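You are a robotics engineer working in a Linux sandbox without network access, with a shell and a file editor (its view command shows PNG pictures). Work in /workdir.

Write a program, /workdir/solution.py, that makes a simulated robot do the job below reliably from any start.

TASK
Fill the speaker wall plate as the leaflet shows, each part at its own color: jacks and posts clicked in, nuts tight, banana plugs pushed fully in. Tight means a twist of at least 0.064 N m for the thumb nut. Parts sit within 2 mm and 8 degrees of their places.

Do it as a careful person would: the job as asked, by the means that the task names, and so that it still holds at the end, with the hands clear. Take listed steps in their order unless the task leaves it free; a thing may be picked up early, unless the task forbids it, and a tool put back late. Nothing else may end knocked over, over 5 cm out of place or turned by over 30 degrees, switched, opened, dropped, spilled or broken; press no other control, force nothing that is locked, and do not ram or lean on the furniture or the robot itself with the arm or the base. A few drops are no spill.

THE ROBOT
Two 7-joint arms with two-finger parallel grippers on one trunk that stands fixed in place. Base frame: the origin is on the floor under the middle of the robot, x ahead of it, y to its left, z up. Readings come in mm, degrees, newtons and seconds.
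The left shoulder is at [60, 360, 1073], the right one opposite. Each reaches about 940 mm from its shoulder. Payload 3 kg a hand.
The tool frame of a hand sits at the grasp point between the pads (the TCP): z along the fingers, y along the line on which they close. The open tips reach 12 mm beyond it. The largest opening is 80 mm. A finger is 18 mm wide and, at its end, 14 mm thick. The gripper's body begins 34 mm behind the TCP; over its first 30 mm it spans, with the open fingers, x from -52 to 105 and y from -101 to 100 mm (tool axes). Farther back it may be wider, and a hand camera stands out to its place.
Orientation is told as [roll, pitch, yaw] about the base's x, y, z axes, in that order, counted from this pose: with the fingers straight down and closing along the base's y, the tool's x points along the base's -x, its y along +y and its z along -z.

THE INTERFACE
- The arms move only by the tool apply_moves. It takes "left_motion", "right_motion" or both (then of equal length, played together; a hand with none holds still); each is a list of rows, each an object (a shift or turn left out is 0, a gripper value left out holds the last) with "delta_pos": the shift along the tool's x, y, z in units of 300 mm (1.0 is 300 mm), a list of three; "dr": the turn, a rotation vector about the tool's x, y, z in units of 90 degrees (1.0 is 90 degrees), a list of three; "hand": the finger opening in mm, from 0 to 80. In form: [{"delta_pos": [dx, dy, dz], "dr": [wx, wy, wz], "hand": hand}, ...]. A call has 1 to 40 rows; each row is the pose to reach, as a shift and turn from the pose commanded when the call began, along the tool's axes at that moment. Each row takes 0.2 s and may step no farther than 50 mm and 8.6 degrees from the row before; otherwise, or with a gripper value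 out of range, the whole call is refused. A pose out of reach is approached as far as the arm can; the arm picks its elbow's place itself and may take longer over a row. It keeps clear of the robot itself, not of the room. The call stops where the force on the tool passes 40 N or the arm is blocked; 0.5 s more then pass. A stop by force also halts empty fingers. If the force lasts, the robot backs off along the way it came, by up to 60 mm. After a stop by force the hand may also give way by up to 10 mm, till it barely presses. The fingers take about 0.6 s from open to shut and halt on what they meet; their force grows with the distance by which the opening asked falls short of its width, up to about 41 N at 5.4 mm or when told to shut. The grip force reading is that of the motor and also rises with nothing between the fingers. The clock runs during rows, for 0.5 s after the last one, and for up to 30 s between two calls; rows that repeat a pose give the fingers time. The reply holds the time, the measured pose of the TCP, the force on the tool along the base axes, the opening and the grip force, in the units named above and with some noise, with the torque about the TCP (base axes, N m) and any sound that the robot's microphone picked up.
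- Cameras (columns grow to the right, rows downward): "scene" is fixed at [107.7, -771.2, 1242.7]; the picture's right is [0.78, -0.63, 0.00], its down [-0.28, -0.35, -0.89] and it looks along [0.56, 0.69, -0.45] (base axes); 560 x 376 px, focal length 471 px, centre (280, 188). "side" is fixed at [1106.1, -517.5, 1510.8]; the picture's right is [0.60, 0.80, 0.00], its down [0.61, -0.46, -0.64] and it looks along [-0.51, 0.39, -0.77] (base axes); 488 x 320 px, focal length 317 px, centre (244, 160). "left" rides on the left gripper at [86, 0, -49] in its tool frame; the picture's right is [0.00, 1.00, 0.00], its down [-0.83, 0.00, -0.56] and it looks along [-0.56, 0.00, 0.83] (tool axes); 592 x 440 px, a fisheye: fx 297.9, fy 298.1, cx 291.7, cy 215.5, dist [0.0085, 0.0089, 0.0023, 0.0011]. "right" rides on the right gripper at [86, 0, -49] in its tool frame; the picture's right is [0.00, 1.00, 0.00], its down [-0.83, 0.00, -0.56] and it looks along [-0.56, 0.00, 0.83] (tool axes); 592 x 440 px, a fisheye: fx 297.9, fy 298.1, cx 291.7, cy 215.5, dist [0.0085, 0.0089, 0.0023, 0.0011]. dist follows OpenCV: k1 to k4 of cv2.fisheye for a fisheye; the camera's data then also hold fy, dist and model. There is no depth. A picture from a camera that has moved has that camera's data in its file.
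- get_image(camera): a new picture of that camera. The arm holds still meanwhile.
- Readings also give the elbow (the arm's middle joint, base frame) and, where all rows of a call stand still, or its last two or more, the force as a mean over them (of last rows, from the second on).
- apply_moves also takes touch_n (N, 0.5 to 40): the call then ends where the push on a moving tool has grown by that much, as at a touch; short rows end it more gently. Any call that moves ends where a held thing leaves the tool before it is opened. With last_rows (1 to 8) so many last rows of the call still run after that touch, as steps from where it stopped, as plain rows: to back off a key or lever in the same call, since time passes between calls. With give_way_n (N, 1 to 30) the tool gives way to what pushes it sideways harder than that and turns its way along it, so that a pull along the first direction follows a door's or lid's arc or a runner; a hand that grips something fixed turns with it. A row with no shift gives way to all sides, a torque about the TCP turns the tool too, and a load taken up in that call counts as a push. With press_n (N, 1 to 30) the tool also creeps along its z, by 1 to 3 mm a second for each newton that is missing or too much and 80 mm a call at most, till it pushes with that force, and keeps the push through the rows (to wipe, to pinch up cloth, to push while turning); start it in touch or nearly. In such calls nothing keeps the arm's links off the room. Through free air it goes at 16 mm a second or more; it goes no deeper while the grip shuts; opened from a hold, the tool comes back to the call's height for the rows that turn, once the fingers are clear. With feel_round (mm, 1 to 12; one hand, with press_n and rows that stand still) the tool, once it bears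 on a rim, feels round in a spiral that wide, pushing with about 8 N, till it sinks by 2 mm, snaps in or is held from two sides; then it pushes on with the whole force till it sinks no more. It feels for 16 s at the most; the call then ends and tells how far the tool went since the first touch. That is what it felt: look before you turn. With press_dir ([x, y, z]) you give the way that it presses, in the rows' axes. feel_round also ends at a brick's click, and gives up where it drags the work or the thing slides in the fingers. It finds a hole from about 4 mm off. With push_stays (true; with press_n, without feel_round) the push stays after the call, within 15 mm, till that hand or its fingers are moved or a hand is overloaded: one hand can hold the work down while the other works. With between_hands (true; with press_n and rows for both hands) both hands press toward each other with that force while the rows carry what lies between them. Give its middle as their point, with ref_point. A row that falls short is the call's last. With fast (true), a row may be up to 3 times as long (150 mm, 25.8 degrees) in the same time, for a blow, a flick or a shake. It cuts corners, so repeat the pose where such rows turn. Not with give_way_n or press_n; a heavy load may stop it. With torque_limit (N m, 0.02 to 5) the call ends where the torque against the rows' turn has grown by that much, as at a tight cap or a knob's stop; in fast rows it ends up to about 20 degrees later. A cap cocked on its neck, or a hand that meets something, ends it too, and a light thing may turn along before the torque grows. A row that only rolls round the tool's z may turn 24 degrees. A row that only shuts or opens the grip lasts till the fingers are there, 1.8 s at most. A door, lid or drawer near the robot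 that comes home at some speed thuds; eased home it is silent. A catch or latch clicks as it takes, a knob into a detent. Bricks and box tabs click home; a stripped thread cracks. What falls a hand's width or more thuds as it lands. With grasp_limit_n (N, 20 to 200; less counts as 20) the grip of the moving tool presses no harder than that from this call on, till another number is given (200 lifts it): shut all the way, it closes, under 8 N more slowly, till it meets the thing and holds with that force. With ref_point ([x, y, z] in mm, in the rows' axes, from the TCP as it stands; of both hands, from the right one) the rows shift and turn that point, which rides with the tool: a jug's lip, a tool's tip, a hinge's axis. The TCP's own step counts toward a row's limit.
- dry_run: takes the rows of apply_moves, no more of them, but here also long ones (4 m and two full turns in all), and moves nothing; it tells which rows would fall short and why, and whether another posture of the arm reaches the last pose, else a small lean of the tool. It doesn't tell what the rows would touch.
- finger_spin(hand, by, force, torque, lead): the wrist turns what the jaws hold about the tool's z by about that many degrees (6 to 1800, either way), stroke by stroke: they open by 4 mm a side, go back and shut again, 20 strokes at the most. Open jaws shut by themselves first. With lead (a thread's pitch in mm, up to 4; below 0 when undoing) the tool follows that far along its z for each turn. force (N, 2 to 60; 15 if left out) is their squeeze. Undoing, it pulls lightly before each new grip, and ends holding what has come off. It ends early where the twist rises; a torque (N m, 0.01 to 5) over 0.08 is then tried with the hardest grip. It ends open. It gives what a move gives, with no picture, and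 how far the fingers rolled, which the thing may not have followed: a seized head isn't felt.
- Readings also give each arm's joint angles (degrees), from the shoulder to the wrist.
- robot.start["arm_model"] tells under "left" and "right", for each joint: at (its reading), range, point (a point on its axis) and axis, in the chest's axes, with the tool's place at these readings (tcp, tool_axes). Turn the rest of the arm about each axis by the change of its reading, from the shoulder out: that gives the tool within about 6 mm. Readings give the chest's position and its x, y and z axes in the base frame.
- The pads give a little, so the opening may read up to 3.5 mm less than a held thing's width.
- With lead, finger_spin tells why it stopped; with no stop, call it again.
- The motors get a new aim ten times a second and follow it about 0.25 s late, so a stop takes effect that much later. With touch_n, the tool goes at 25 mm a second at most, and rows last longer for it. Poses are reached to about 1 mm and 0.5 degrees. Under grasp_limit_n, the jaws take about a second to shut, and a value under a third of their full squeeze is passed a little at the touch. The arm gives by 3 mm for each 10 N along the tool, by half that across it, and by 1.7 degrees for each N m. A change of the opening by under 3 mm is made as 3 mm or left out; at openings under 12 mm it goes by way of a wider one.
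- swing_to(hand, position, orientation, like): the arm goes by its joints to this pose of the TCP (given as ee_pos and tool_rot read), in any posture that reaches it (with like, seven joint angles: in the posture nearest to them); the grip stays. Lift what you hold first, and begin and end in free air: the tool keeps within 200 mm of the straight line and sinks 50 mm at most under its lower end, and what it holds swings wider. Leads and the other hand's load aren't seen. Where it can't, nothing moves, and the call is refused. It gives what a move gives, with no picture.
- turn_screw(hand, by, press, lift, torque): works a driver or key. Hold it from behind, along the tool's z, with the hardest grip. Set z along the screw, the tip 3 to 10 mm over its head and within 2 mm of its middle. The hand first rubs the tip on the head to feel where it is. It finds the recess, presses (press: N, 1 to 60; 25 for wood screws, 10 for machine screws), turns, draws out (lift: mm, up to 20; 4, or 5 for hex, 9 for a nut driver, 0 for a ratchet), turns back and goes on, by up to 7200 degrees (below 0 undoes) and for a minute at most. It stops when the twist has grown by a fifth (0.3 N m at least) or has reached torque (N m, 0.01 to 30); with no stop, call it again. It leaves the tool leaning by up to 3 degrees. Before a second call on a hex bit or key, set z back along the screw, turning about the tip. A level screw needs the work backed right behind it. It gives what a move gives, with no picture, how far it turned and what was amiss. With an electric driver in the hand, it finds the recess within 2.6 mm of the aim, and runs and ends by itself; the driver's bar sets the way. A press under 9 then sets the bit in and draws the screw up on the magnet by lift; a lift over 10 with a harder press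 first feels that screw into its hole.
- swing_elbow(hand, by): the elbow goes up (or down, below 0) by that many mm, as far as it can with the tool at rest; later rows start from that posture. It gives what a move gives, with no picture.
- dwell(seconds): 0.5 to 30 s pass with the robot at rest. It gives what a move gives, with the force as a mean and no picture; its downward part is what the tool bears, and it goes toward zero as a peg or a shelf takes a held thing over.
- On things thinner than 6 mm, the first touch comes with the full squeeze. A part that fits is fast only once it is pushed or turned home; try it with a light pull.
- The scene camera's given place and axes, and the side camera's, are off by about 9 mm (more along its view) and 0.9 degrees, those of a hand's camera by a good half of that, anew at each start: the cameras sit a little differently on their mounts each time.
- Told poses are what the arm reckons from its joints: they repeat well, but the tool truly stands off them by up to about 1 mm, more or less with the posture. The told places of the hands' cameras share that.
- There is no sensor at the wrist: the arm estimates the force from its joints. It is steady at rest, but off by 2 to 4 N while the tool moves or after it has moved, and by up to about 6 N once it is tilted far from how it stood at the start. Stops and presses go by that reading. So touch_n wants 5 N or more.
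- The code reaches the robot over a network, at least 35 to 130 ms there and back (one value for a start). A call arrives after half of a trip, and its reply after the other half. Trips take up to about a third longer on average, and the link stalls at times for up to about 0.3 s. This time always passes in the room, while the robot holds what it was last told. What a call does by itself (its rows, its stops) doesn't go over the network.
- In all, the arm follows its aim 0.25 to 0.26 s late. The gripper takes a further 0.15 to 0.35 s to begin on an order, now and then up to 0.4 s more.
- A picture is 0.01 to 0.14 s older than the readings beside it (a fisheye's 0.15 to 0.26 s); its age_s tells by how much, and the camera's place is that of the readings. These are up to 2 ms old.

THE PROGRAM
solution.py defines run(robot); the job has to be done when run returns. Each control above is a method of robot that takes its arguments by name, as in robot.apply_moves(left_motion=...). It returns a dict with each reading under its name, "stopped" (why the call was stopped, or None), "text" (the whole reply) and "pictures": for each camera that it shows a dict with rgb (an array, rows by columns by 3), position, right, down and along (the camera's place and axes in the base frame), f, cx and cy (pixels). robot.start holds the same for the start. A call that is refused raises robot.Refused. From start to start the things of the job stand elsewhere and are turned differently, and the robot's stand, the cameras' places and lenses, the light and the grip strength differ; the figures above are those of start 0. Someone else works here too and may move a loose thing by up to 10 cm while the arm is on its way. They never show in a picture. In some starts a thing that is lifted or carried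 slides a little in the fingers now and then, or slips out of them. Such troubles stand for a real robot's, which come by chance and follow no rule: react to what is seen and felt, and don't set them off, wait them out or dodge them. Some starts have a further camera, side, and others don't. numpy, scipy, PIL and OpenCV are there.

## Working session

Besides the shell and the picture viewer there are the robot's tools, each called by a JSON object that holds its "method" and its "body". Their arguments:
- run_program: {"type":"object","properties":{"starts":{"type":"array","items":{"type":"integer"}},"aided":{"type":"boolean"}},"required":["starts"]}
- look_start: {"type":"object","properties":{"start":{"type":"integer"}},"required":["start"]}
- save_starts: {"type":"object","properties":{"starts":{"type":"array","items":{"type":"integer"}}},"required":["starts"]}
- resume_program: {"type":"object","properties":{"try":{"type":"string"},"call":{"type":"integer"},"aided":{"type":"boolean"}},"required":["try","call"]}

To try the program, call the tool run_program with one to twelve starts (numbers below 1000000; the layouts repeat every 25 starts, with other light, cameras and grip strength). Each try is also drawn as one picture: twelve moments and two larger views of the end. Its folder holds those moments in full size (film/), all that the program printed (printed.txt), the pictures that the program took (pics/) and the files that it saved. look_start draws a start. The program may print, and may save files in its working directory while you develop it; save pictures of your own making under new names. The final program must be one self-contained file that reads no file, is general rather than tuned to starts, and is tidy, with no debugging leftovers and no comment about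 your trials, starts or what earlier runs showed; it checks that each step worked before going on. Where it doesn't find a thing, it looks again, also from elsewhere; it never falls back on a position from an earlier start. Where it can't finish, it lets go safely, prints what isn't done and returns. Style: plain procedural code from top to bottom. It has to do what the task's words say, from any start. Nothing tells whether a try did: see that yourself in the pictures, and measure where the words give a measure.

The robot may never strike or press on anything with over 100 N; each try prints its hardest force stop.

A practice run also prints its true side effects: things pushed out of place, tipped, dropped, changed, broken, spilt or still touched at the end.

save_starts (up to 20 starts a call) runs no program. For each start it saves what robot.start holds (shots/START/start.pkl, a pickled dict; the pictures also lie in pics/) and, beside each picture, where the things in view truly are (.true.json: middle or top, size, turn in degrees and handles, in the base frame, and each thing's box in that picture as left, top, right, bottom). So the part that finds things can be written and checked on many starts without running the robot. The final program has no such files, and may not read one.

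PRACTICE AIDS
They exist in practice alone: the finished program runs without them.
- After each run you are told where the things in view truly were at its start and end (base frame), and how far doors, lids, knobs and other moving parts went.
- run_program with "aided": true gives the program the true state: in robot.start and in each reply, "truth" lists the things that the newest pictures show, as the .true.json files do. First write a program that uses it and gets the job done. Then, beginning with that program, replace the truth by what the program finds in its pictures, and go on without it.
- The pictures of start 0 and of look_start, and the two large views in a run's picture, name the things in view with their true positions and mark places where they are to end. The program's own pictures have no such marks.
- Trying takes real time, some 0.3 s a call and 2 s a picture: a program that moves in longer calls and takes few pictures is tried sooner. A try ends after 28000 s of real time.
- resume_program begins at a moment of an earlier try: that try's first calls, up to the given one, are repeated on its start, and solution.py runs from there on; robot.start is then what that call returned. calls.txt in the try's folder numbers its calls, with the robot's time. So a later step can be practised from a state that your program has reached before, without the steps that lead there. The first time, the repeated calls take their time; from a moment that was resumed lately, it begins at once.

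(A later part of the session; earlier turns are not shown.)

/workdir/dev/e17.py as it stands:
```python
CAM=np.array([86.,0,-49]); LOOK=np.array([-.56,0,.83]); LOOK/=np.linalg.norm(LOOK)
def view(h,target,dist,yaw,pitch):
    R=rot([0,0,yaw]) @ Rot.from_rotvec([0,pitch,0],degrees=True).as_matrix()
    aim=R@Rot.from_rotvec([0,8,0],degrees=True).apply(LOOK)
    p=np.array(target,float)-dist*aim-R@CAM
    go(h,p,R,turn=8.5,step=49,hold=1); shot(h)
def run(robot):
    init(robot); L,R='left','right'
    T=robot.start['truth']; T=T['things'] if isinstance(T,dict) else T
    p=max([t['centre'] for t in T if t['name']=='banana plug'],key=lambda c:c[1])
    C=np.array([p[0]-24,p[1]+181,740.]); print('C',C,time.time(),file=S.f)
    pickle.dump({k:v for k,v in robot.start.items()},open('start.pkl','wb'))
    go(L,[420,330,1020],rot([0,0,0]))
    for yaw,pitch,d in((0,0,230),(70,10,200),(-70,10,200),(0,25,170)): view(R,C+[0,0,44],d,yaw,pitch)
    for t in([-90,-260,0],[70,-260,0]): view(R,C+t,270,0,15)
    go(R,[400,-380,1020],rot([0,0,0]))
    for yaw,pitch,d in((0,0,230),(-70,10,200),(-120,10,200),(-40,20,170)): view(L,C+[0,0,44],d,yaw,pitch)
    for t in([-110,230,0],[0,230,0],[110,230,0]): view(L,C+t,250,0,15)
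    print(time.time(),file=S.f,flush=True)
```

```bash
cd /workdir; dev/lg 040_start131 890 960 170; dev/lg 040_start144 543 548 170
```

```text
890 t1526/2591 mv r 4 [ 709.4 -317. 835. ] e [ 0.1 0.2 -0. ] 0.2 F [-0.1, -0.2, -2.8] o 12.0 
890 t1526/2591 STEP goals 4 held [None, ('plug', 'fit')]
892 t1530/2597 mv r 13 [ 709.6 -142.2 886.6] e [-0.3 0.2 -0. ] 0.3 F [0.4, -0.1, -1.4] o 12.0 
893 t1530/2599 fits [(np.float64(0.31), array([-0.1, 0.2, -0.5])), (np.float64(0.19), array([0.1, 0.3, 2.7])), (np.float64(0.18), array([0. , 0.3, 5. ]))]
893 t1530/2599 held plug match 0.31 shift [-0.14 0.25 -0.47] turn [ 0.06 -0.16 -0. ] tilt 0 | true off [ 0.6 0. -1.2] tilt 0 yaw 95.0
893 t1530/2599 marks 0.92 [-0.05 0.34 0.28] [0.01 0.01 0.05]
894 t1531/2601 mv r 2 [ 709.3 -142.1 872. ] e [-0.7 0.3 -0.4] 0.5 F [-0.5, 0.2, -1.9] o 12.0 
895 t1532/2602 mv r 2 [ 710.2 -143. 872.3] e [ 0.2 -0.6 0.4] 0.2 F [-0.8, 0.1, -1.7] o 12.0 
896 t1533/2604 mv r 2 [ 710.3 -142.2 871.9] e [0.3 0.2 0.5] 0.2 F [-1.3, 0.4, -1.7] o 12.0 
897 t1535/2607 mv r 19 [ 710.3 -142.2 863.9] e [ 0.2 0.1 20.5] 0.1 F [-1.2, 0.6, -0.2] o 12.0 {T6} ["stop7 's line, as far along as the tool got"]
898 t1536/2609 mv r 14 [ 710.1 -142.2 863.4] e [-0.2 0. 20. ] 0.1 F [-0.3, 0.3, -1.2] o 12.0 {T6} ["stop4 's line, as far along as the tool got"]
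898 t1536/2609 lowered 14.0 [0.2 0.21 0. ]
899 t1540/2617 mv r 3 [ 709.7 -142.3 849. ] e [ -0.4 -0.1 -14.4] 0.2 F [0.3, 0.6, -1.3] o 12.0 {'press_n': 6, 'feel_round': 3} ['the right tool went since the first touch
900 t1541/2620 mv r 4 [ 709.7 -142.3 849.1] e [0. 0. 5.7] 0.2 F [0.7, 0.6, -1.1] o 12.0 {T6} ['heard: pop', "stop4 's line, as far along as the tool got"]
900 t1541/2620 felt -0.3 [-0.14 0.08 -0. ]
900 t1541/2620 SETBACK a post was heard to come loose
900 t1541/2620 STEP goals 4 held [None, ('plug', 'fit')]
902 t1546/2627 mv r 17 [ 710.5 -318.1 814.8] e [ 0.4 -0.3 0.2] 0.3 F [2.0, 1.2, -2.1] o 12.0 
903 t1547/2629 mv r 2 [ 709.5 -317.1 812.6] e [-0.6 0.7 -0. ] 0.2 F [1.3, 0.3, -2.2] o 12.0 
904 t1548/2631 mv r 2 [ 710.5 -317.8 811.7] e [ 0.4 -0. -0.4] 0.3 F [1.8, 0.0, -2.1] o 12.0 
905 t1552/2637 mv r 19 [ 710.6 -318.3 790. ] e [ 0.3 -0.5 6.4] 0.1 F [0.6, -0.9, -0.7] o 12.0 {T6} ["stop17 's line, as far along as the tool got"]
905 t1552/2637 lowered 0.4 [ 0.58 -0.58 0. ]
906 t1553/2638 mv r 1 [ 710.7 -318.1 789.9] e [ 0.1 0.2 -0.1] 0.4 F [0.4, -0.2, -0.7] o 19.8 {G200} 
907 t1554/2639 mv r 4 [ 710.8 -317.3 835.1] e [0.2 1. 0.1] 0.4 F [-0.4, 0.8, -1.1] o 19.8 
907 t1554/2639 STEP goals 4 held [None, None]
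908 t1558/2643 mv r 15 [ 380.1 -489. 1000.9] e [0.1 1. 0.2] 0.1 F [-0.2, 1.9, -0.5] o 19.8 
910 t1562/2647 mv r 15 [ 710.3 -143.4 832.5] e [ 0.5 -0.9 -1.2] 0.1 F [0.4, -0.3, -1.1] o 25.8 
911 t1562/2649 marks 0.87 [-0.18 -0.22 -0.06] [ 0.01 0. -0.02]
912 t1564/2651 mv r 7 [ 709.8 -143.1 808.6] e [ 0.2 -0.4 -0. ] 0.1 F [1.1, 1.1, -1.7] o 25.8 {T8} 
913 t1565/2653 mv r 1 [ 709.7 -143.1 808.3] e [ 0.1 -0.4 -0.3] 0.1 F [1.1, 0.3, -2.3] o 17.7 {G20} ['heard: pop']
914 t1567/2656 mv r 1 [ 709.7 -143.1 808.3] e [ 0.1 -0.4 -0.3] 0.1 F [1.1, 0.4, -2.4] o 17.4 {G200} 
915 t1568/2658 mv r 2 [ 709.8 -142.5 814.4] e [ 0.2 0.2 -0.2] 0.1 F [-1.0, -0.2, -1.7] o 17.4 
916 t1569/2661 mv r 7 [ 709.6 -142.8 809.7] e [-0.1 -0.2 5.2] 0.0 F [-1.0, -1.1, -1.0] o 17.4 {T6} ["stop5 's line, as far along as the tool got"]
917 t1572/2667 mv r 11 [ 709.7 -142.2 808.5] e [ 3.2 1.6 13.8] 0.8 F [-3.8, -1.5, 23.7] o 17.4 {T26} ['heard: snap']
918 t1573/2670 mv r 3 [ 709.7 -142.2 808.6] e [0. 0. 0.1] 0.1 F [0.0, -1.3, -0.5] o 17.4 
919 t1574/2671 mv r 1 [ 709.7 -142.1 808.5] e [0. 0.1 0. ] 0.1 F [-0.7, -1.4, -0.6] o 25.5 {G200} 
920 t1576/2673 mv r 5 [ 710.2 -142.2 868. ] e [ 0.5 0. -0.5] 0.1 F [-2.0, 0.7, -1.6] o 25.5 
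920 t1576/2673 STEP goals 5 held [None, None]
922 t1577/2674 mv r 2 [ 710.2 -142.4 861.6] e [0.4 0.1 0.1] 0.2 F [-1.9, 0.1, -0.9] o 0.0 
923 t1577/2676 marks 0.95 [-0.24 0.35 0.13] [0.01 0. 0.02]
924 t1578/2677 mv r 2 [ 708.8 -142.7 851.8] e [-0.8 -0.6 -0.3] 0.1 F [-0.6, 0.7, -1.9] o 0.0 
925 t1579/2678 mv r 2 [ 709.3 -142. 851.8] e [-0.3 0.1 0.2] 0.1 F [-0.7, 0.6, -1.6] o 0.0 
926 t1583/2682 mv r 18 [ 709.3 -141.9 831.6] e [-0.1 0.2 5.5] 0.0 F [1.8, 0.3, 0.3] o 0.0 {T5} ["stop16 's line, as far along as the tool got"]
926 t1583/2682 top of nut -0.5
928 t1588/2689 mv r 24 [ 710. -142.7 831.6] e [ 0.4 -0.6 1.4] 0.5 F [0.6, -0.4, 1.1] o 0.0 
928 t1588/2689 rubbed -0.5 [ 0.41 -0.57 -0. ]
929 t1589/2691 mv r 2 [ 710.1 -142.1 835.9] e [ 0.5 0. -0.3] 0.2 F [0.5, -0.1, -2.0] o 0.0 
930 t1591/2692 mv r 5 [ 710.1 -141.9 836.3] e [0.3 0.2 0.2] 0.8 F [-0.1, 1.1, 0.5] o 24.9 
931 t1592/2693 mv r 2 [ 710.1 -142.1 828.9] e [0.5 0. 0. ] 0.3 F [0.5, 0.2, -0.7] o 24.9 
932 t1593/2694 mv r 2 [ 710.1 -142.2 829.1] e [ 0.5 -0.1 0.7] 0.3 F [0.5, 0.1, -0.6] o 24.9 
933 t1594/2695 mv r 2 [ 709.4 -141.5 828.2] e [-0.2 0.6 0.3] 0.4 F [0.8, 0.7, -0.7] o 24.9 
934 t1595/2696 mv r 2 [ 709.5 -142.9 827.2] e [-0.1 -0.8 -0.2] 0.5 F [0.3, 0.0, -0.7] o 24.9 
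935 t1596/2698 mv r 1 [ 709.5 -142.3 827.6] e [-0. 0.2 0.3] 0.2 F [1.2, -0.2, -2.2] o 17.1 {G20} ['heard: pop']
936 t1598/2703 mv r 7 [ 709.7 -142.8 827.5] e [ 0.1 -0.2 0.2] 0.1 F [0.7, 0.4, -0.7] o 17.1 
938 t1601/2707 mv r 1 [ 709.7 -142.7 827.5] e [ 0.1 -0.1 0.2] 0.1 F [0.8, 0.3, -0.9] o 24.9 {G200} ['heard: snap']
939 t1603/2709 twist 0.03 0 20 [ 0.11 -0.57 0. ] [ 0.03 -0.08 -0. ] ['pop', 'snap']
940 t1604/2710 mv r 5 [ 709.5 -141.9 829.4] e [-0.1 0.3 0.5] 0.2 F [-0.5, 0.1, -1.4] o 24.9 
941 t1606/2712 mv r 1 [ 709.8 -142.7 829.4] e [ 0.2 -0.6 0.2] 0.2 F [-0.1, -0.2, 1.1] o 16.8 {G20} 
942 t1608/2716 mv r 7 [ 709.9 -142.5 829.4] e [ 0.3 -0.4 0.2] 0.2 F [0.4, -0.3, -0.8] o 16.8 
944 t1611/2719 mv r 1 [ 709.9 -142.4 829.4] e [ 0.3 -0.3 0.2] 0.1 F [0.0, 0.1, -1.3] o 24.6 {G200} 
945 t1612/2721 twist 0.01 8 20 [ 0.28 -0.2 0. ] [ 0.03 -0.07 -0. ] []
946 t1614/2722 mv r 5 [ 709.8 -142.5 829.2] e [ 0.1 -0.2 0.3] 0.2 F [0.6, -0.9, -1.3] o 24.6 
947 t1615/2724 mv r 1 [ 709.7 -142.7 828.2] e [-0. -0.3 -0.8] 0.1 F [0.6, -0.7, -0.6] o 17.1 {G20} 
948 t1617/2728 mv r 7 [ 709.8 -142.5 828.2] e [ 0.1 -0.1 -0.8] 0.3 F [0.5, -0.1, -0.9] o 17.4 
950 t1620/2733 mv r 1 [ 709.8 -142.5 828.2] e [ 0.1 -0.1 -0.8] 0.0 F [0.3, -0.1, -1.2] o 25.2 {G200} 
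951 t1622/2734 twist 0.12 16 20 [ 0.15 -0.23 0. ] [-0.02 0.02 0. ] []
952 t1623/2735 mv r 3 [ 709.5 -142.6 853.4] e [-0.2 -0.2 -0.6] 0.0 F [0.0, 0.3, -0.3] o 25.2 
952 t1623/2735 STEP goals 4 held [None, None]
953 t1623/2736 option right black plug top fit [ 709. -272. 791.] lean 0 twist -8 open 25/12 cost 0.8 room 126
954 t1626/2738 mv r 9 [ 708.9 -271.5 925.8] e [-0.2 0. 0.1] 0.3 F [0.3, 0.6, -1.4] o 25.2 
956 t1627/2741 mv r 3 [ 708.9 -271.6 855.8] e [-0.2 -0.1 0.1] 0.3 F [2.9, 1.0, -2.1] o 25.2 
957 t1627/2742 again black plug [ 24. -180.6 20.2] tilt 0 head -0 share 0.46 match 0.64 | true off [ 0.3 0.1 -0.4] tilt 0 yaw 90.0
958 t1627/2743 option right black plug top fit [ 710. -271. 790.] lean 0 twist 7 open 24/12 cost 1.0 room 123
959 t1628/2744 mv r 3 [ 709.6 -270.8 819.4] e [-0.1 0.3 -0.8] 0.3 F [1.0, 0.6, -0.5] o 25.2 
960 t1631/2747 mv r 8 [ 709.9 -271.4 790.2] e [ 0.2 -0.3 0. ] 0.2 F [0.9, 1.6, -2.2] o 25.2 {T8} 
543 t959/1561 mv r 2 [ 710.9 -137.8 838.6] e [ 0. 0.1 -0.4] 0.3 F [-0.6, 0.0, -2.3] o 16.9 
544 t962/1566 mv r 16 [ 710.4 -138. 825.1] e [-0.5 -0.1 9.6] 0.1 F [1.2, -1.6, -0.4] o 16.9 {T6} ['heard: pop', "stop11 's line, as far along as the tool got"]
544 t962/1566 lowered 3.6 [-0.41 -0.14 0. ]
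545 t963/1568 mv r 1 [ 710.4 -138. 825.1] e [0. 0. 0.] 0.1 F [1.2, -1.8, -0.3] o 25.0 {G200} ['heard: snap']
546 t964/1570 mv r 3 [ 710.8 -137.6 853.2] e [0.4 0.4 0.1] 0.1 F [1.9, 0.2, -3.6] o 25.0 
546 t964/1570 STEP goals 8 held [None, None]
548 t966/1571 mv r 3 [ 710.1 -137.6 861.8] e [0.2 0.4 0.5] 0.2 F [-0.9, 3.0, -2.2] o 0.0 
```

```bash
cd /workdir; ls runs | tr '\n' ' ' | cut -c1-1500; echo; grep -l -i "plug" dev/*.py | tr '\n' ' '; echo; for r in runs/0[0-3]*; do c=$(grep -c -i "plug" $r/printed.txt 2>/dev/null); [ "${c:-0}" -gt 0 ] && echo -n "${r:5}:$c "; done; echo; grep -l "top of plug" runs/*/log.txt | tr '\n' ' '
```

```text
003_start4 004_start8 005_start8 006_start8 007_start8 008_start22 009_start22 010_start22 011_start22 012_start22 013_start22 014_start22 015_start22 016_start22 017_start22 018_start22 019_start22 020_start0 020_start11 020_start13 020_start15 020_start17 020_start18 020_start20 020_start21 020_start3 020_start5 020_start8 020_start9 021_start22 022_start22 023_start22 024_start22 025_start22 026_start22 027_start22 028_start22 029_start22 030_start22 031_start13 031_start17 031_start20 031_start9 032_start22 033_start22 033_start8 034_start0 034_start11 034_start13 034_start17 034_start18 034_start20 034_start21 034_start22 034_start3 034_start5 034_start6 034_start8 035_start22 036_start13 036_start17 036_start18 037_start0 037_start13 037_start17 037_start18 037_start21 037_start22 037_start4 037_start5 038_start15 038_start21 038_start22 038_start9 039_start101 039_start102 039_start107 039_start110 039_start112 039_start114 039_start116 039_start119 039_start123 039_start124 040_start125 040_start126 040_start128 040_start131 040_start133 040_start134 040_start136 040_start137 040_start138 040_start140 040_start144 040_start145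 

dev/debug.py dev/e17.py dev/e27.py dev/e29.py dev/edgefit.py dev/fitparts.py dev/g2.py dev/r1.py dev/t12.py dev/t15.py dev/t16.py dev/t18.py dev/t4.py dev/t9.py 
039_start112:11 
runs/037_start17/log.txt runs/037_start4/log.txt runs/037_start5/log.txt runs/039_start102/log.txt runs/039_start107/log.txt runs/039_start110/log.txt runs/039_start112/log.txt runs/039_start114/log.txt runs/039_start116/log.txt runs/039_start123/log.txt runs/039_start124/log.txt runs/040_start125/log.txt runs/040_start128/log.txt runs/040_start131/log.txt runs/040_start134/log.txt runs/040_start136/log.txt runs/040_start137/log.txt runs/040_start140/log.txt runs/040_start144/log.txt runs/040_start145/log.txt 
```

```bash
cd /workdir; for r in 037_start17 037_start4 039_start102 039_start107; do n=$(grep -n "held plug" runs/$r/log.txt | head -1 | cut -d: -f1); sed -n "$n,$((n+16))p" runs/$r/log.txt | sed "s/the force on the tool changed[^']*//; s/  */ /g" | cut -c1-150; echo; done; grep -n -i "plug" dev/e27.py dev/e29.py dev/e17.py | head -20; cat runs/040_start125/calls.txt | tail -3; ls runs/040_start125 | grep -v "^[sv][0-9]"
```

```text
992 t1648/2836 held plug match 0.49 shift [-0.53 -0.13 0.17] turn [-0.03 -1.9 -0. ] tilt 2 | true off [-0.6 0.6 -0.8] tilt 1 yaw 95.0
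992 t1648/2836 marks 0.92 [-0.13 -0.01 -0.37] [-0. 0. 0.11]
993 t1649/2838 mv r 2 [ 610.7 -142.1 873.5] e [ 0.4 -0. 0.4] 0.1 F [1.3, -1.0, -0.2] o 12.0 ['stops so far: 1, the hardest at 40 N']
994 t1653/2845 mv r 20 [ 610.7 -142.1 850.1] e [ 0.2 -0. 6.2] 0.1 F [1.6, -1.1, -1.0] o 12.0 {'touch_n': 6} ['stops so far: 1, the hardest at 40 N', "
994 t1653/2845 lowered -0.0 [ 0.37 0.05 -0. ]
995 t1654/2847 mv r 1 [ 610.7 -142.1 850. ] e [ 0. 0. -0.1] 0.1 F [1.5, -1.1, -1.5] o 19.8 {'grasp_limit_n': 200} ['stops so far: 1, the hardest at 40
996 t1656/2848 mv r 3 [ 610.7 -141.6 877.8] e [ 0. 0.5 -0.3] 0.1 F [0.7, -0.2, 0.2] o 19.8 ['stops so far: 1, the hardest at 40 N']
996 t1656/2848 STEP goals 4 held [None, None]
998 t1657/2850 mv r 2 [ 608.8 -142. 891. ] e [-0.9 0.5 -0.4] 0.2 F [1.6, -1.1, -0.4] o 0.0 ['stops so far: 1, the hardest at 40 N']
999 t1657/2851 marks 0.87 [-0.05 0.32 -0.25] [-0. 0.01 0.09]
1000 t1658/2853 mv r 2 [ 609.7 -142.5 876.4] e [-0. -0.3 0.3] 0.1 F [0.4, 0.0, -0.7] o 0.0 ['stops so far: 1, the hardest at 40 N']
1001 t1661/2856 mv r 10 [ 609.6 -142.8 863.3] e [-0.1 -0.5 2. ] 0.1 F [1.0, -0.8, 1.4] o 0.0 {'touch_n': 5} ['stops so far: 1, the hardest at 40 N', "
1001 t1661/2856 top of plug -1.3
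1002 t1662/2858 mv r 3 [ 609.3 -142.6 883.1] e [-0.3 0.2 -0.2] 0.1 F [0.7, -1.9, 1.2] o 0.0 ['stops so far: 1, the hardest at 40 N']
1002 t1662/2858 STEP goals 3 held [None, None]
1003 t1662/2858 option right black plug top fit [ 610. -363. 790.] lean 0 twist 0 open 24/12 cost 0.4 room 44
1004 t1665/2861 mv r 10 [ 611.6 -362.8 926.5] e [1.4 0.4 1.1] 0.3 F [1.3, 0.0, 0.5] o 24.0 ['stops so far: 1, the hardest at 40 N']

1550 t2620/4033 held plug match 0.42 shift [-1.16 -0.05 -0.22] turn [ 0.18 -0.66 0. ] tilt 1 | true off [-1. -0.1 -0.2] tilt 1 yaw 110.0
1550 t2620/4033 marks 0.93 [-0.32 -0.44 0.17] [ 0. 0.01 -0.08]
1551 t2622/4035 mv r 2 [ 662. -142.7 872.3] e [1.2 0. 0.8] 0.2 F [1.7, 1.6, 1.0] o 11.8 
1552 t2623/4036 mv r 2 [ 660.9 -143. 871.4] e [ 0.1 -0.3 0.4] 0.2 F [1.6, 0.3, 0.8] o 11.8 
1553 t2627/4044 mv r 20 [ 661.5 -142.5 848. ] e [0.7 0.4 5.7] 0.2 F [2.4, 1.7, 1.0] o 11.8 {'touch_n': 6} ["stopped in row 20 (right hand): 's line, a
1553 t2627/4044 lowered -0.5 [ 0.69 0.23 -0. ]
1554 t2628/4046 mv r 1 [ 660.6 -142.8 848.1] e [-0.9 -0.3 0.1] 0.2 F [1.6, 1.4, 2.0] o 19.8 {'grasp_limit_n': 200} 
1555 t2630/4047 mv r 3 [ 660.6 -142.7 875.9] e [-0.9 -0.2 -0.1] 0.2 F [1.3, 0.8, 0.0] o 19.8 
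1555 t2630/4047 STEP goals 4 held [None, None]
1557 t2631/4048 mv r 2 [ 661.7 -141.7 890.3] e [-0.3 0.3 0.2] 0.4 F [0.4, 0.8, 0.0] o 0.0 
1558 t2631/4050 marks 0.85 [0. 1.11 0.64] [ 0.01 -0. 0.03]
1559 t2632/4051 mv r 2 [ 661.5 -140.9 875.9] e [-0.5 -0. 0.2] 0.1 F [1.5, 0.4, 1.5] o 0.0 
1560 t2633/4051 mv r 2 [ 662.5 -141. 874.9] e [ 0.5 -0.1 -0.3] 0.1 F [1.8, 0.4, 0.9] o 0.0 
1561 t2634/4052 mv r 2 [ 662.2 -140.9 875.4] e [ 0.2 -0. 0.7] 0.1 F [1.6, 0.3, 1.1] o 0.0 
1562 t2637/4055 mv r 10 [ 662.1 -140.7 862.8] e [0. 0.2 2.7] 0.1 F [1.6, 1.4, 1.7] o 0.0 {'touch_n': 5} ["stopped in row 10 (right hand): 's line, as 
1562 t2637/4055 top of plug -1.4
1563 t2638/4056 mv r 3 [ 662.1 -141. 883.2] e [ 0. -0.3 0.4] 0.1 F [2.0, 0.9, 0.8] o 0.0 

988 t1654/2447 held plug match 0.36 shift [0.41 0.17 0.58] turn [-0.02 -0.12 0. ] tilt 1 | true off [-0.1 -0.6 -2.1] tilt 1 yaw 110.0
988 t1654/2447 marks 0.92 [ 0.7 -0.2 -0.2] [0. 0. 0.04]
989 t1656/2450 mv r 2 [ 660.8 -137.5 872.6] e [ 0.2 0.4 -0.3] 0.2 F [1.5, -1.0, 1.6] o 11.8 ['stops so far: 1, the hardest at 40 N']
990 t1657/2451 mv r 2 [ 660.7 -137.6 872.6] e [0.1 0.3 0.2] 0.2 F [1.7, -1.0, 1.6] o 11.8 ['stops so far: 1, the hardest at 40 N']
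991 t1659/2456 mv r 20 [ 661. -137.9 865.1] e [ 0.3 -0.1 21.4] 0.1 F [1.1, -1.1, 2.7] o 11.8 {'touch_n': 6} ['stops so far: 1, the hardest at 40 N', "
991 t1659/2456 lowered 15.2 [ 0.42 -0.02 0. ]
992 t1664/2469 mv r 3 [ 658.3 -138.7 850.6] e [ -2.7 -0.8 -14.5] 0.1 F [2.4, -0.6, 0.4] o 11.8 {'press_n': 6, 'feel_round': 3} ['the right tool went s
993 t1666/2472 mv r 5 [ 658.8 -138.7 850.5] e [0.5 0. 6.6] 0.1 F [2.2, -0.7, 1.1] o 11.8 {'touch_n': 6} ['stops so far: 1, the hardest at 40 N', "stop
993 t1666/2472 felt 0.6 [-1.78 -0.82 0. ]
994 t1667/2474 mv r 1 [ 658.8 -138.6 850.5] e [0. 0.1 0. ] 0.1 F [1.4, -0.6, 0.7] o 19.8 {'grasp_limit_n': 200} ['stops so far: 1, the hardest at 40 N
995 t1668/2475 mv r 3 [ 658.7 -139.1 878.8] e [-0.1 -0.4 0.3] 0.1 F [0.0, 0.0, 2.1] o 19.8 ['stops so far: 1, the hardest at 40 N']
995 t1668/2475 STEP goals 4 held [None, None]
997 t1670/2477 mv r 2 [ 659.5 -137.6 890.7] e [-0.2 0.1 -0.1] 0.1 F [0.1, 0.2, 1.6] o 0.0 ['stops so far: 1, the hardest at 40 N']
998 t1670/2479 marks 0.93 [ 0.5 -0.4 -0.4] [ 0. -0. 0.01]
999 t1672/2480 mv r 2 [ 660.9 -138.4 889.3] e [ 0.7 -0.3 -0.1] 0.1 F [-0.3, 0.3, 1.5] o 0.0 ['stops so far: 1, the hardest at 40 N']
1000 t1673/2481 mv r 2 [ 660. -138.2 889.3] e [-0.2 -0.1 0.4] 0.1 F [0.6, 0.2, 1.2] o 0.0 ['stops so far: 1, the hardest at 40 N']
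1001 t1677/2486 mv r 20 [ 659.7 -138.1 863.1] e [-0.4 0. 3. ] 0.0 F [0.2, -1.8, 1.2] o 0.0 {'touch_n': 5} ['stops so far: 1, the hardest at 40 N', "st

756 t1195/1835 held plug match 0.37 shift [-0.15 -0.23 -0.43] turn [-0.06 -0.67 -0. ] tilt 1 | true off [-0.5 0.9 -1.3] tilt 0 yaw 109.0
756 t1195/1835 marks 0.93 [-0.08 -0.3 0.16] [-0. 0. 0.03]
757 t1196/1837 mv r 2 [ 560.7 -192.3 872.3] e [-0.2 0.2 0.1] 0.2 F [0.1, -0.4, -0.6] o 11.7 ['stops so far: 2, the hardest at 40 N']
758 t1201/1843 mv r 20 [ 561.4 -192.5 849.2] e [ 0.6 -0.1 6.1] 0.1 F [-0.3, -1.3, 1.1] o 11.7 {'touch_n': 6} ['stops so far: 2, the hardest at 40 N', 
758 t1201/1843 lowered 0.0 [ 0.54 -0.05 0. ]
759 t1202/1844 mv r 1 [ 561.4 -192.5 849.1] e [ 0. 0. -0.1] 0.1 F [-0.3, -1.4, 1.2] o 19.8 {'grasp_limit_n': 200} ['stops so far: 2, the hardest at 40
760 t1203/1845 mv r 3 [ 561.1 -192.5 876.7] e [-0.3 0. -0.5] 0.1 F [-0.1, -0.5, -1.2] o 19.8 ['stops so far: 2, the hardest at 40 N']
760 t1203/1845 STEP goals 4 held [None, None]
762 t1204/1846 mv r 2 [ 560.4 -192.5 890.8] e [0.1 0.2 0. ] 0.2 F [-0.4, -1.2, 0.0] o 0.0 ['stops so far: 2, the hardest at 40 N']
763 t1204/1848 marks 0.94 [-0.17 -0.13 -0.07] [-0. 0. 0.04]
764 t1206/1849 mv r 2 [ 560.4 -192.6 889.5] e [ 0.2 0.2 -0.2] 0.1 F [-1.4, -1.3, 0.4] o 0.0 ['stops so far: 2, the hardest at 40 N']
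765 t1210/1853 mv r 20 [ 560.7 -192.9 863.1] e [ 0.4 -0.2 2.5] 0.1 F [-0.3, -1.2, 1.0] o 0.0 {'touch_n': 5} ['stops so far: 2, the hardest at 40 N', "
765 t1210/1853 top of plug -1.1
766 t1211/1854 mv r 3 [ 559.7 -192.6 882.9] e [-1. 0.3 -0.2] 0.1 F [0.4, -0.6, -0.3] o 0.0 ['stops so far: 2, the hardest at 40 N']
766 t1211/1854 STEP goals 3 held [None, None]
767 t1211/1854 option right black plug top fit [ 560. -414. 790.] lean 0 twist 6 open 25/13 cost 0.8 room 34
768 t1214/1856 mv r 10 [ 560.1 -413.5 925.9] e [-0.3 0. 0.4] 0.2 F [0.2, 0.9, -0.7] o 25.1 ['stops so far: 2, the hardest at 40 N']

dev/e27.py:12:    p=max([t['centre'] for t in T if t['name']=='banana plug'],key=lambda c:c[1])
dev/e29.py:70:sub('80','''    if name == "plug":
dev/e29.py:74:''','''    if name == "plug" and height > 1:
dev/e29.py:81:sub('80','''    """Takes the post that came loose by its collar, raises it a little and pushes it home anew."""''','''    """Takes the post that came loose by its collar, or by its nut under a plug, raises it and pushes it home anew."""''')
dev/e29.py:82:sub('80','''        arm, p = hover_over(job, post, TIP + 2.8, 26)''','''        arm, p = hover_over(job, post, TIP + (16 if any(part.kind == "plug" for part in stack) else 2.8), 26)''')
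dev/e17.py:10:    p=max([t['centre'] for t in T if t['name']=='banana plug'],key=lambda c:c[1])
913 1580.2 s apply_moves
914 1581.4 s apply_moves
915 1585.1 s apply_moves
calls.txt
film
film.png
log.txt
pics
printed.txt
solution.py
```

```bash
cd /workdir; grep -l "held plug" runs/*/log.txt | tr '\n' ' '; echo; sed -n 60,85p dev/e29.py; for r in $(grep -l "held plug" runs/03[0-6]*/log.txt); do n=$(grep -n "held plug" $r | head -1 | cut -d: -f1); echo $r; sed -n "$n,$((n+10))p" $r | sed "s/the force on the tool changed[^']*//; s/  */ /g" | cut -c1-170; done | head -60
```

```text
runs/036_start13/log.txt runs/036_start17/log.txt runs/036_start18/log.txt runs/037_start17/log.txt runs/037_start4/log.txt runs/037_start5/log.txt runs/039_start102/log.txt runs/039_start107/log.txt runs/039_start110/log.txt runs/039_start112/log.txt runs/039_start114/log.txt runs/039_start116/log.txt runs/039_start123/log.txt runs/039_start124/log.txt runs/040_start125/log.txt runs/040_start128/log.txt runs/040_start131/log.txt runs/040_start134/log.txt runs/040_start136/log.txt runs/040_start137/log.txt runs/040_start140/log.txt runs/040_start144/log.txt runs/040_start145/log.txt 
''')
sub('80','turning = load()[1]','turning = torque()')
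sub('80','turning - load()[1]','turning - torque()')
sub('80','''level(arm.p - p))  #D
    check_posts(job)
    return arm.p[2] - p[2]''','''level(arm.p - p))  #D
    return arm.p[2] - p[2]''')
sub('50','''            arm.torque =''','''            arm.force = np.array(reply[arm.name + "_contact_force"], float)
            arm.torque =''')
sub('90','hole=hole, part=None)','hole=hole, part=None, run_down=False)')
sub('80','''    if name == "plug":
        push(job, arm, 0, 12)
    check_posts(job)
    let_go(job, arm)
''','''    if name == "plug" and height > 1:
        push(job, arm, height, 12)
    let_go(job, arm)
''')
sub('80','''    elif goal.kind in ("jack", "bushing"):
''','''    elif goal.kind != "post":
''')
sub('80','''    """Takes the post that came loose by its collar, raises it a little and pushes it home anew."""''','''    """Takes the post that came loose by its collar, or by its nut under a plug, raises it and pushes it home anew."""''')
sub('80','''        arm, p = hover_over(job, post, TIP + 2.8, 26)''','''        arm, p = hover_over(job, post, TIP + (16 if any(part.kind == "plug" for part in stack) else 2.8), 26)''')
sub('80','''    grip(job, arm, 0, 20)
    grip(job, arm, 0)
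    try:
runs/036_start13/log.txt
248 t450/681 held plug match 0.30 shift [-0.27 -0.19 -0.09] turn [ 0.08 -0.36 0. ] tilt 0 | true off [ 0.7 -0.9 -0.7] tilt 0 yaw 115.0
248 t450/681 marks 0.97 [-0.01 -0.09 -0.11] [-0.01 -0. 0.04]
249 t452/683 mv r 2 [461.4 -37.2 872.2] e [ 0.1 0.2 -0.2] 0.4 F [1.1, -2.0, 2.6] o 11.5 
250 t456/688 mv r 20 [461.3 -37.2 849.4] e [-0. 0.1 5.9] 0.2 F [0.6, 1.0, 1.1] o 11.5 {'touch_n': 6} ["stopped in row 20 (right hand): 's line, as far along as the tool g
250 t456/688 lowered -0.0 [ 0.13 0.25 -0. ]
251 t458/690 mv r 5 [461.4 -37.3 849.4] e [1.5 1. 6. ] 0.6 F [1.8, -0.5, 13.0] o 11.5 {'touch_n': 16} 
252 t459/692 mv r 2 [461.3 -37.2 849.5] e [-0.1 0.1 0.1] 0.2 F [1.4, -0.9, 1.3] o 11.5 
253 t460/693 mv r 1 [461.3 -37.2 849.4] e [-0.1 0.1 0. ] 0.2 F [1.5, -0.9, 1.1] o 19.6 {'grasp_limit_n': 200} 
254 t461/694 mv r 3 [461.3 -37.2 876.9] e [-0.1 0.1 -0.5] 0.2 F [2.9, 0.1, -0.5] o 19.6 
254 t461/694 STEP goals 1 held [None, None]
255 t465/697 mv r 16 [ 379.2 -490.4 1000.4] e [-0.8 -0.4 -0.1] 0.2 F [1.6, 1.0, 1.5] o 19.6 
runs/036_start17/log.txt
249 t383/586 held plug match 0.28 shift [-0.02 0.1 -0.1 ] turn [ 0.07 -0.2 0. ] tilt 1 | true off [-0.7 -0.2 -0.8] tilt 1 yaw 110.0
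249 t383/586 marks 0.96 [ 0.22 -0.05 -0.38] [ 0.01 0.01 -0.01]
250 t384/588 mv r 2 [ 561.9 -142. 872.6] e [-0.3 0.2 0.5] 0.3 F [2.5, -1.3, -0.5] o 11.8 
251 t388/593 mv r 20 [ 562.2 -142. 849.2] e [0.1 0.1 6.4] 0.2 F [0.8, -1.2, 1.2] o 11.8 {'touch_n': 6} ["stopped in row 18 (right hand): 's line, as far along as the tool
251 t388/593 lowered 0.1 [-0.14 0.18 0. ]
252 t390/597 mv r 5 [ 561.9 -142.2 849.1] e [1.4 0.5 5.9] 0.7 F [-0.1, -1.6, 12.6] o 11.8 {'touch_n': 16} 
253 t391/600 mv r 2 [ 561.8 -142.3 849.2] e [-0.1 -0.1 0.1] 0.2 F [0.9, -1.3, 0.3] o 11.8 
254 t392/602 mv r 1 [ 561.9 -142.3 849.2] e [ 0. -0.1 0.1] 0.2 F [1.2, -1.2, -0.2] o 19.8 {'grasp_limit_n': 200} 
255 t393/602 mv r 3 [ 561.4 -142.4 877.1] e [-0.5 -0.2 0. ] 0.2 F [1.3, -0.7, -1.3] o 19.8 
255 t393/602 STEP goals 1 held [None, None]
256 t396/605 mv r 14 [ 380. -489.9 1001.2] e [0. 0.1 0.3] 0.2 F [1.6, -2.5, -1.1] o 19.8 
runs/036_start18/log.txt
247 t392/605 held plug match 0.39 shift [-0.53 -0.32 0.03] turn [-0.05 -0.93 0. ] tilt 1 | true off [ 0.1 0.6 -0.8] tilt 0 yaw 125.0
247 t392/605 marks 0.97 [-0.33 -0.33 0.08] [ 0.02 0.01 -0.09]
248 t393/606 mv r 2 [ 461.4 -243.5 873.4] e [-0. -0.3 0.8] 0.3 F [1.0, 0.9, -0.3] o 12.0 
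249 t398/612 mv r 20 [ 461. -243.5 849.5] e [-0.4 -0.2 6.3] 0.1 F [1.9, 2.4, -2.2] o 12.0 {'touch_n': 6} ["stopped in row 18 (right hand): 's line, as far along as the to
249 t398/612 lowered -0.1 [-0.34 -0.33 -0. ]
250 t399/615 mv r 5 [ 461.4 -243.6 849.3] e [2.1 0.4 5.8] 0.3 F [0.9, 1.6, -1.3] o 12.0 {'touch_n': 16} ['heard: pop', "stopped in row 4 (right hand): 's line, as far alo
250 t399/615 SETBACK a post was heard to come loose
250 t399/615 STEP goals 1 held [None, ('plug', 'fit')]
252 t403/622 mv r 14 [ 511. -463.2 814.5] e [-1. 0.2 -0.5] 0.4 F [0.9, 2.0, -0.1] o 12.0 
253 t404/623 mv r 2 [ 511.7 -463.1 812.9] e [-0.3 0.3 -0.1] 0.4 F [0.6, 0.2, -0.7] o 12.0 
254 t405/625 mv r 2 [ 512.2 -463.5 813. ] e [ 0.2 -0.1 0.5] 0.2 F [1.5, 1.3, 0.1] o 12.0 
```

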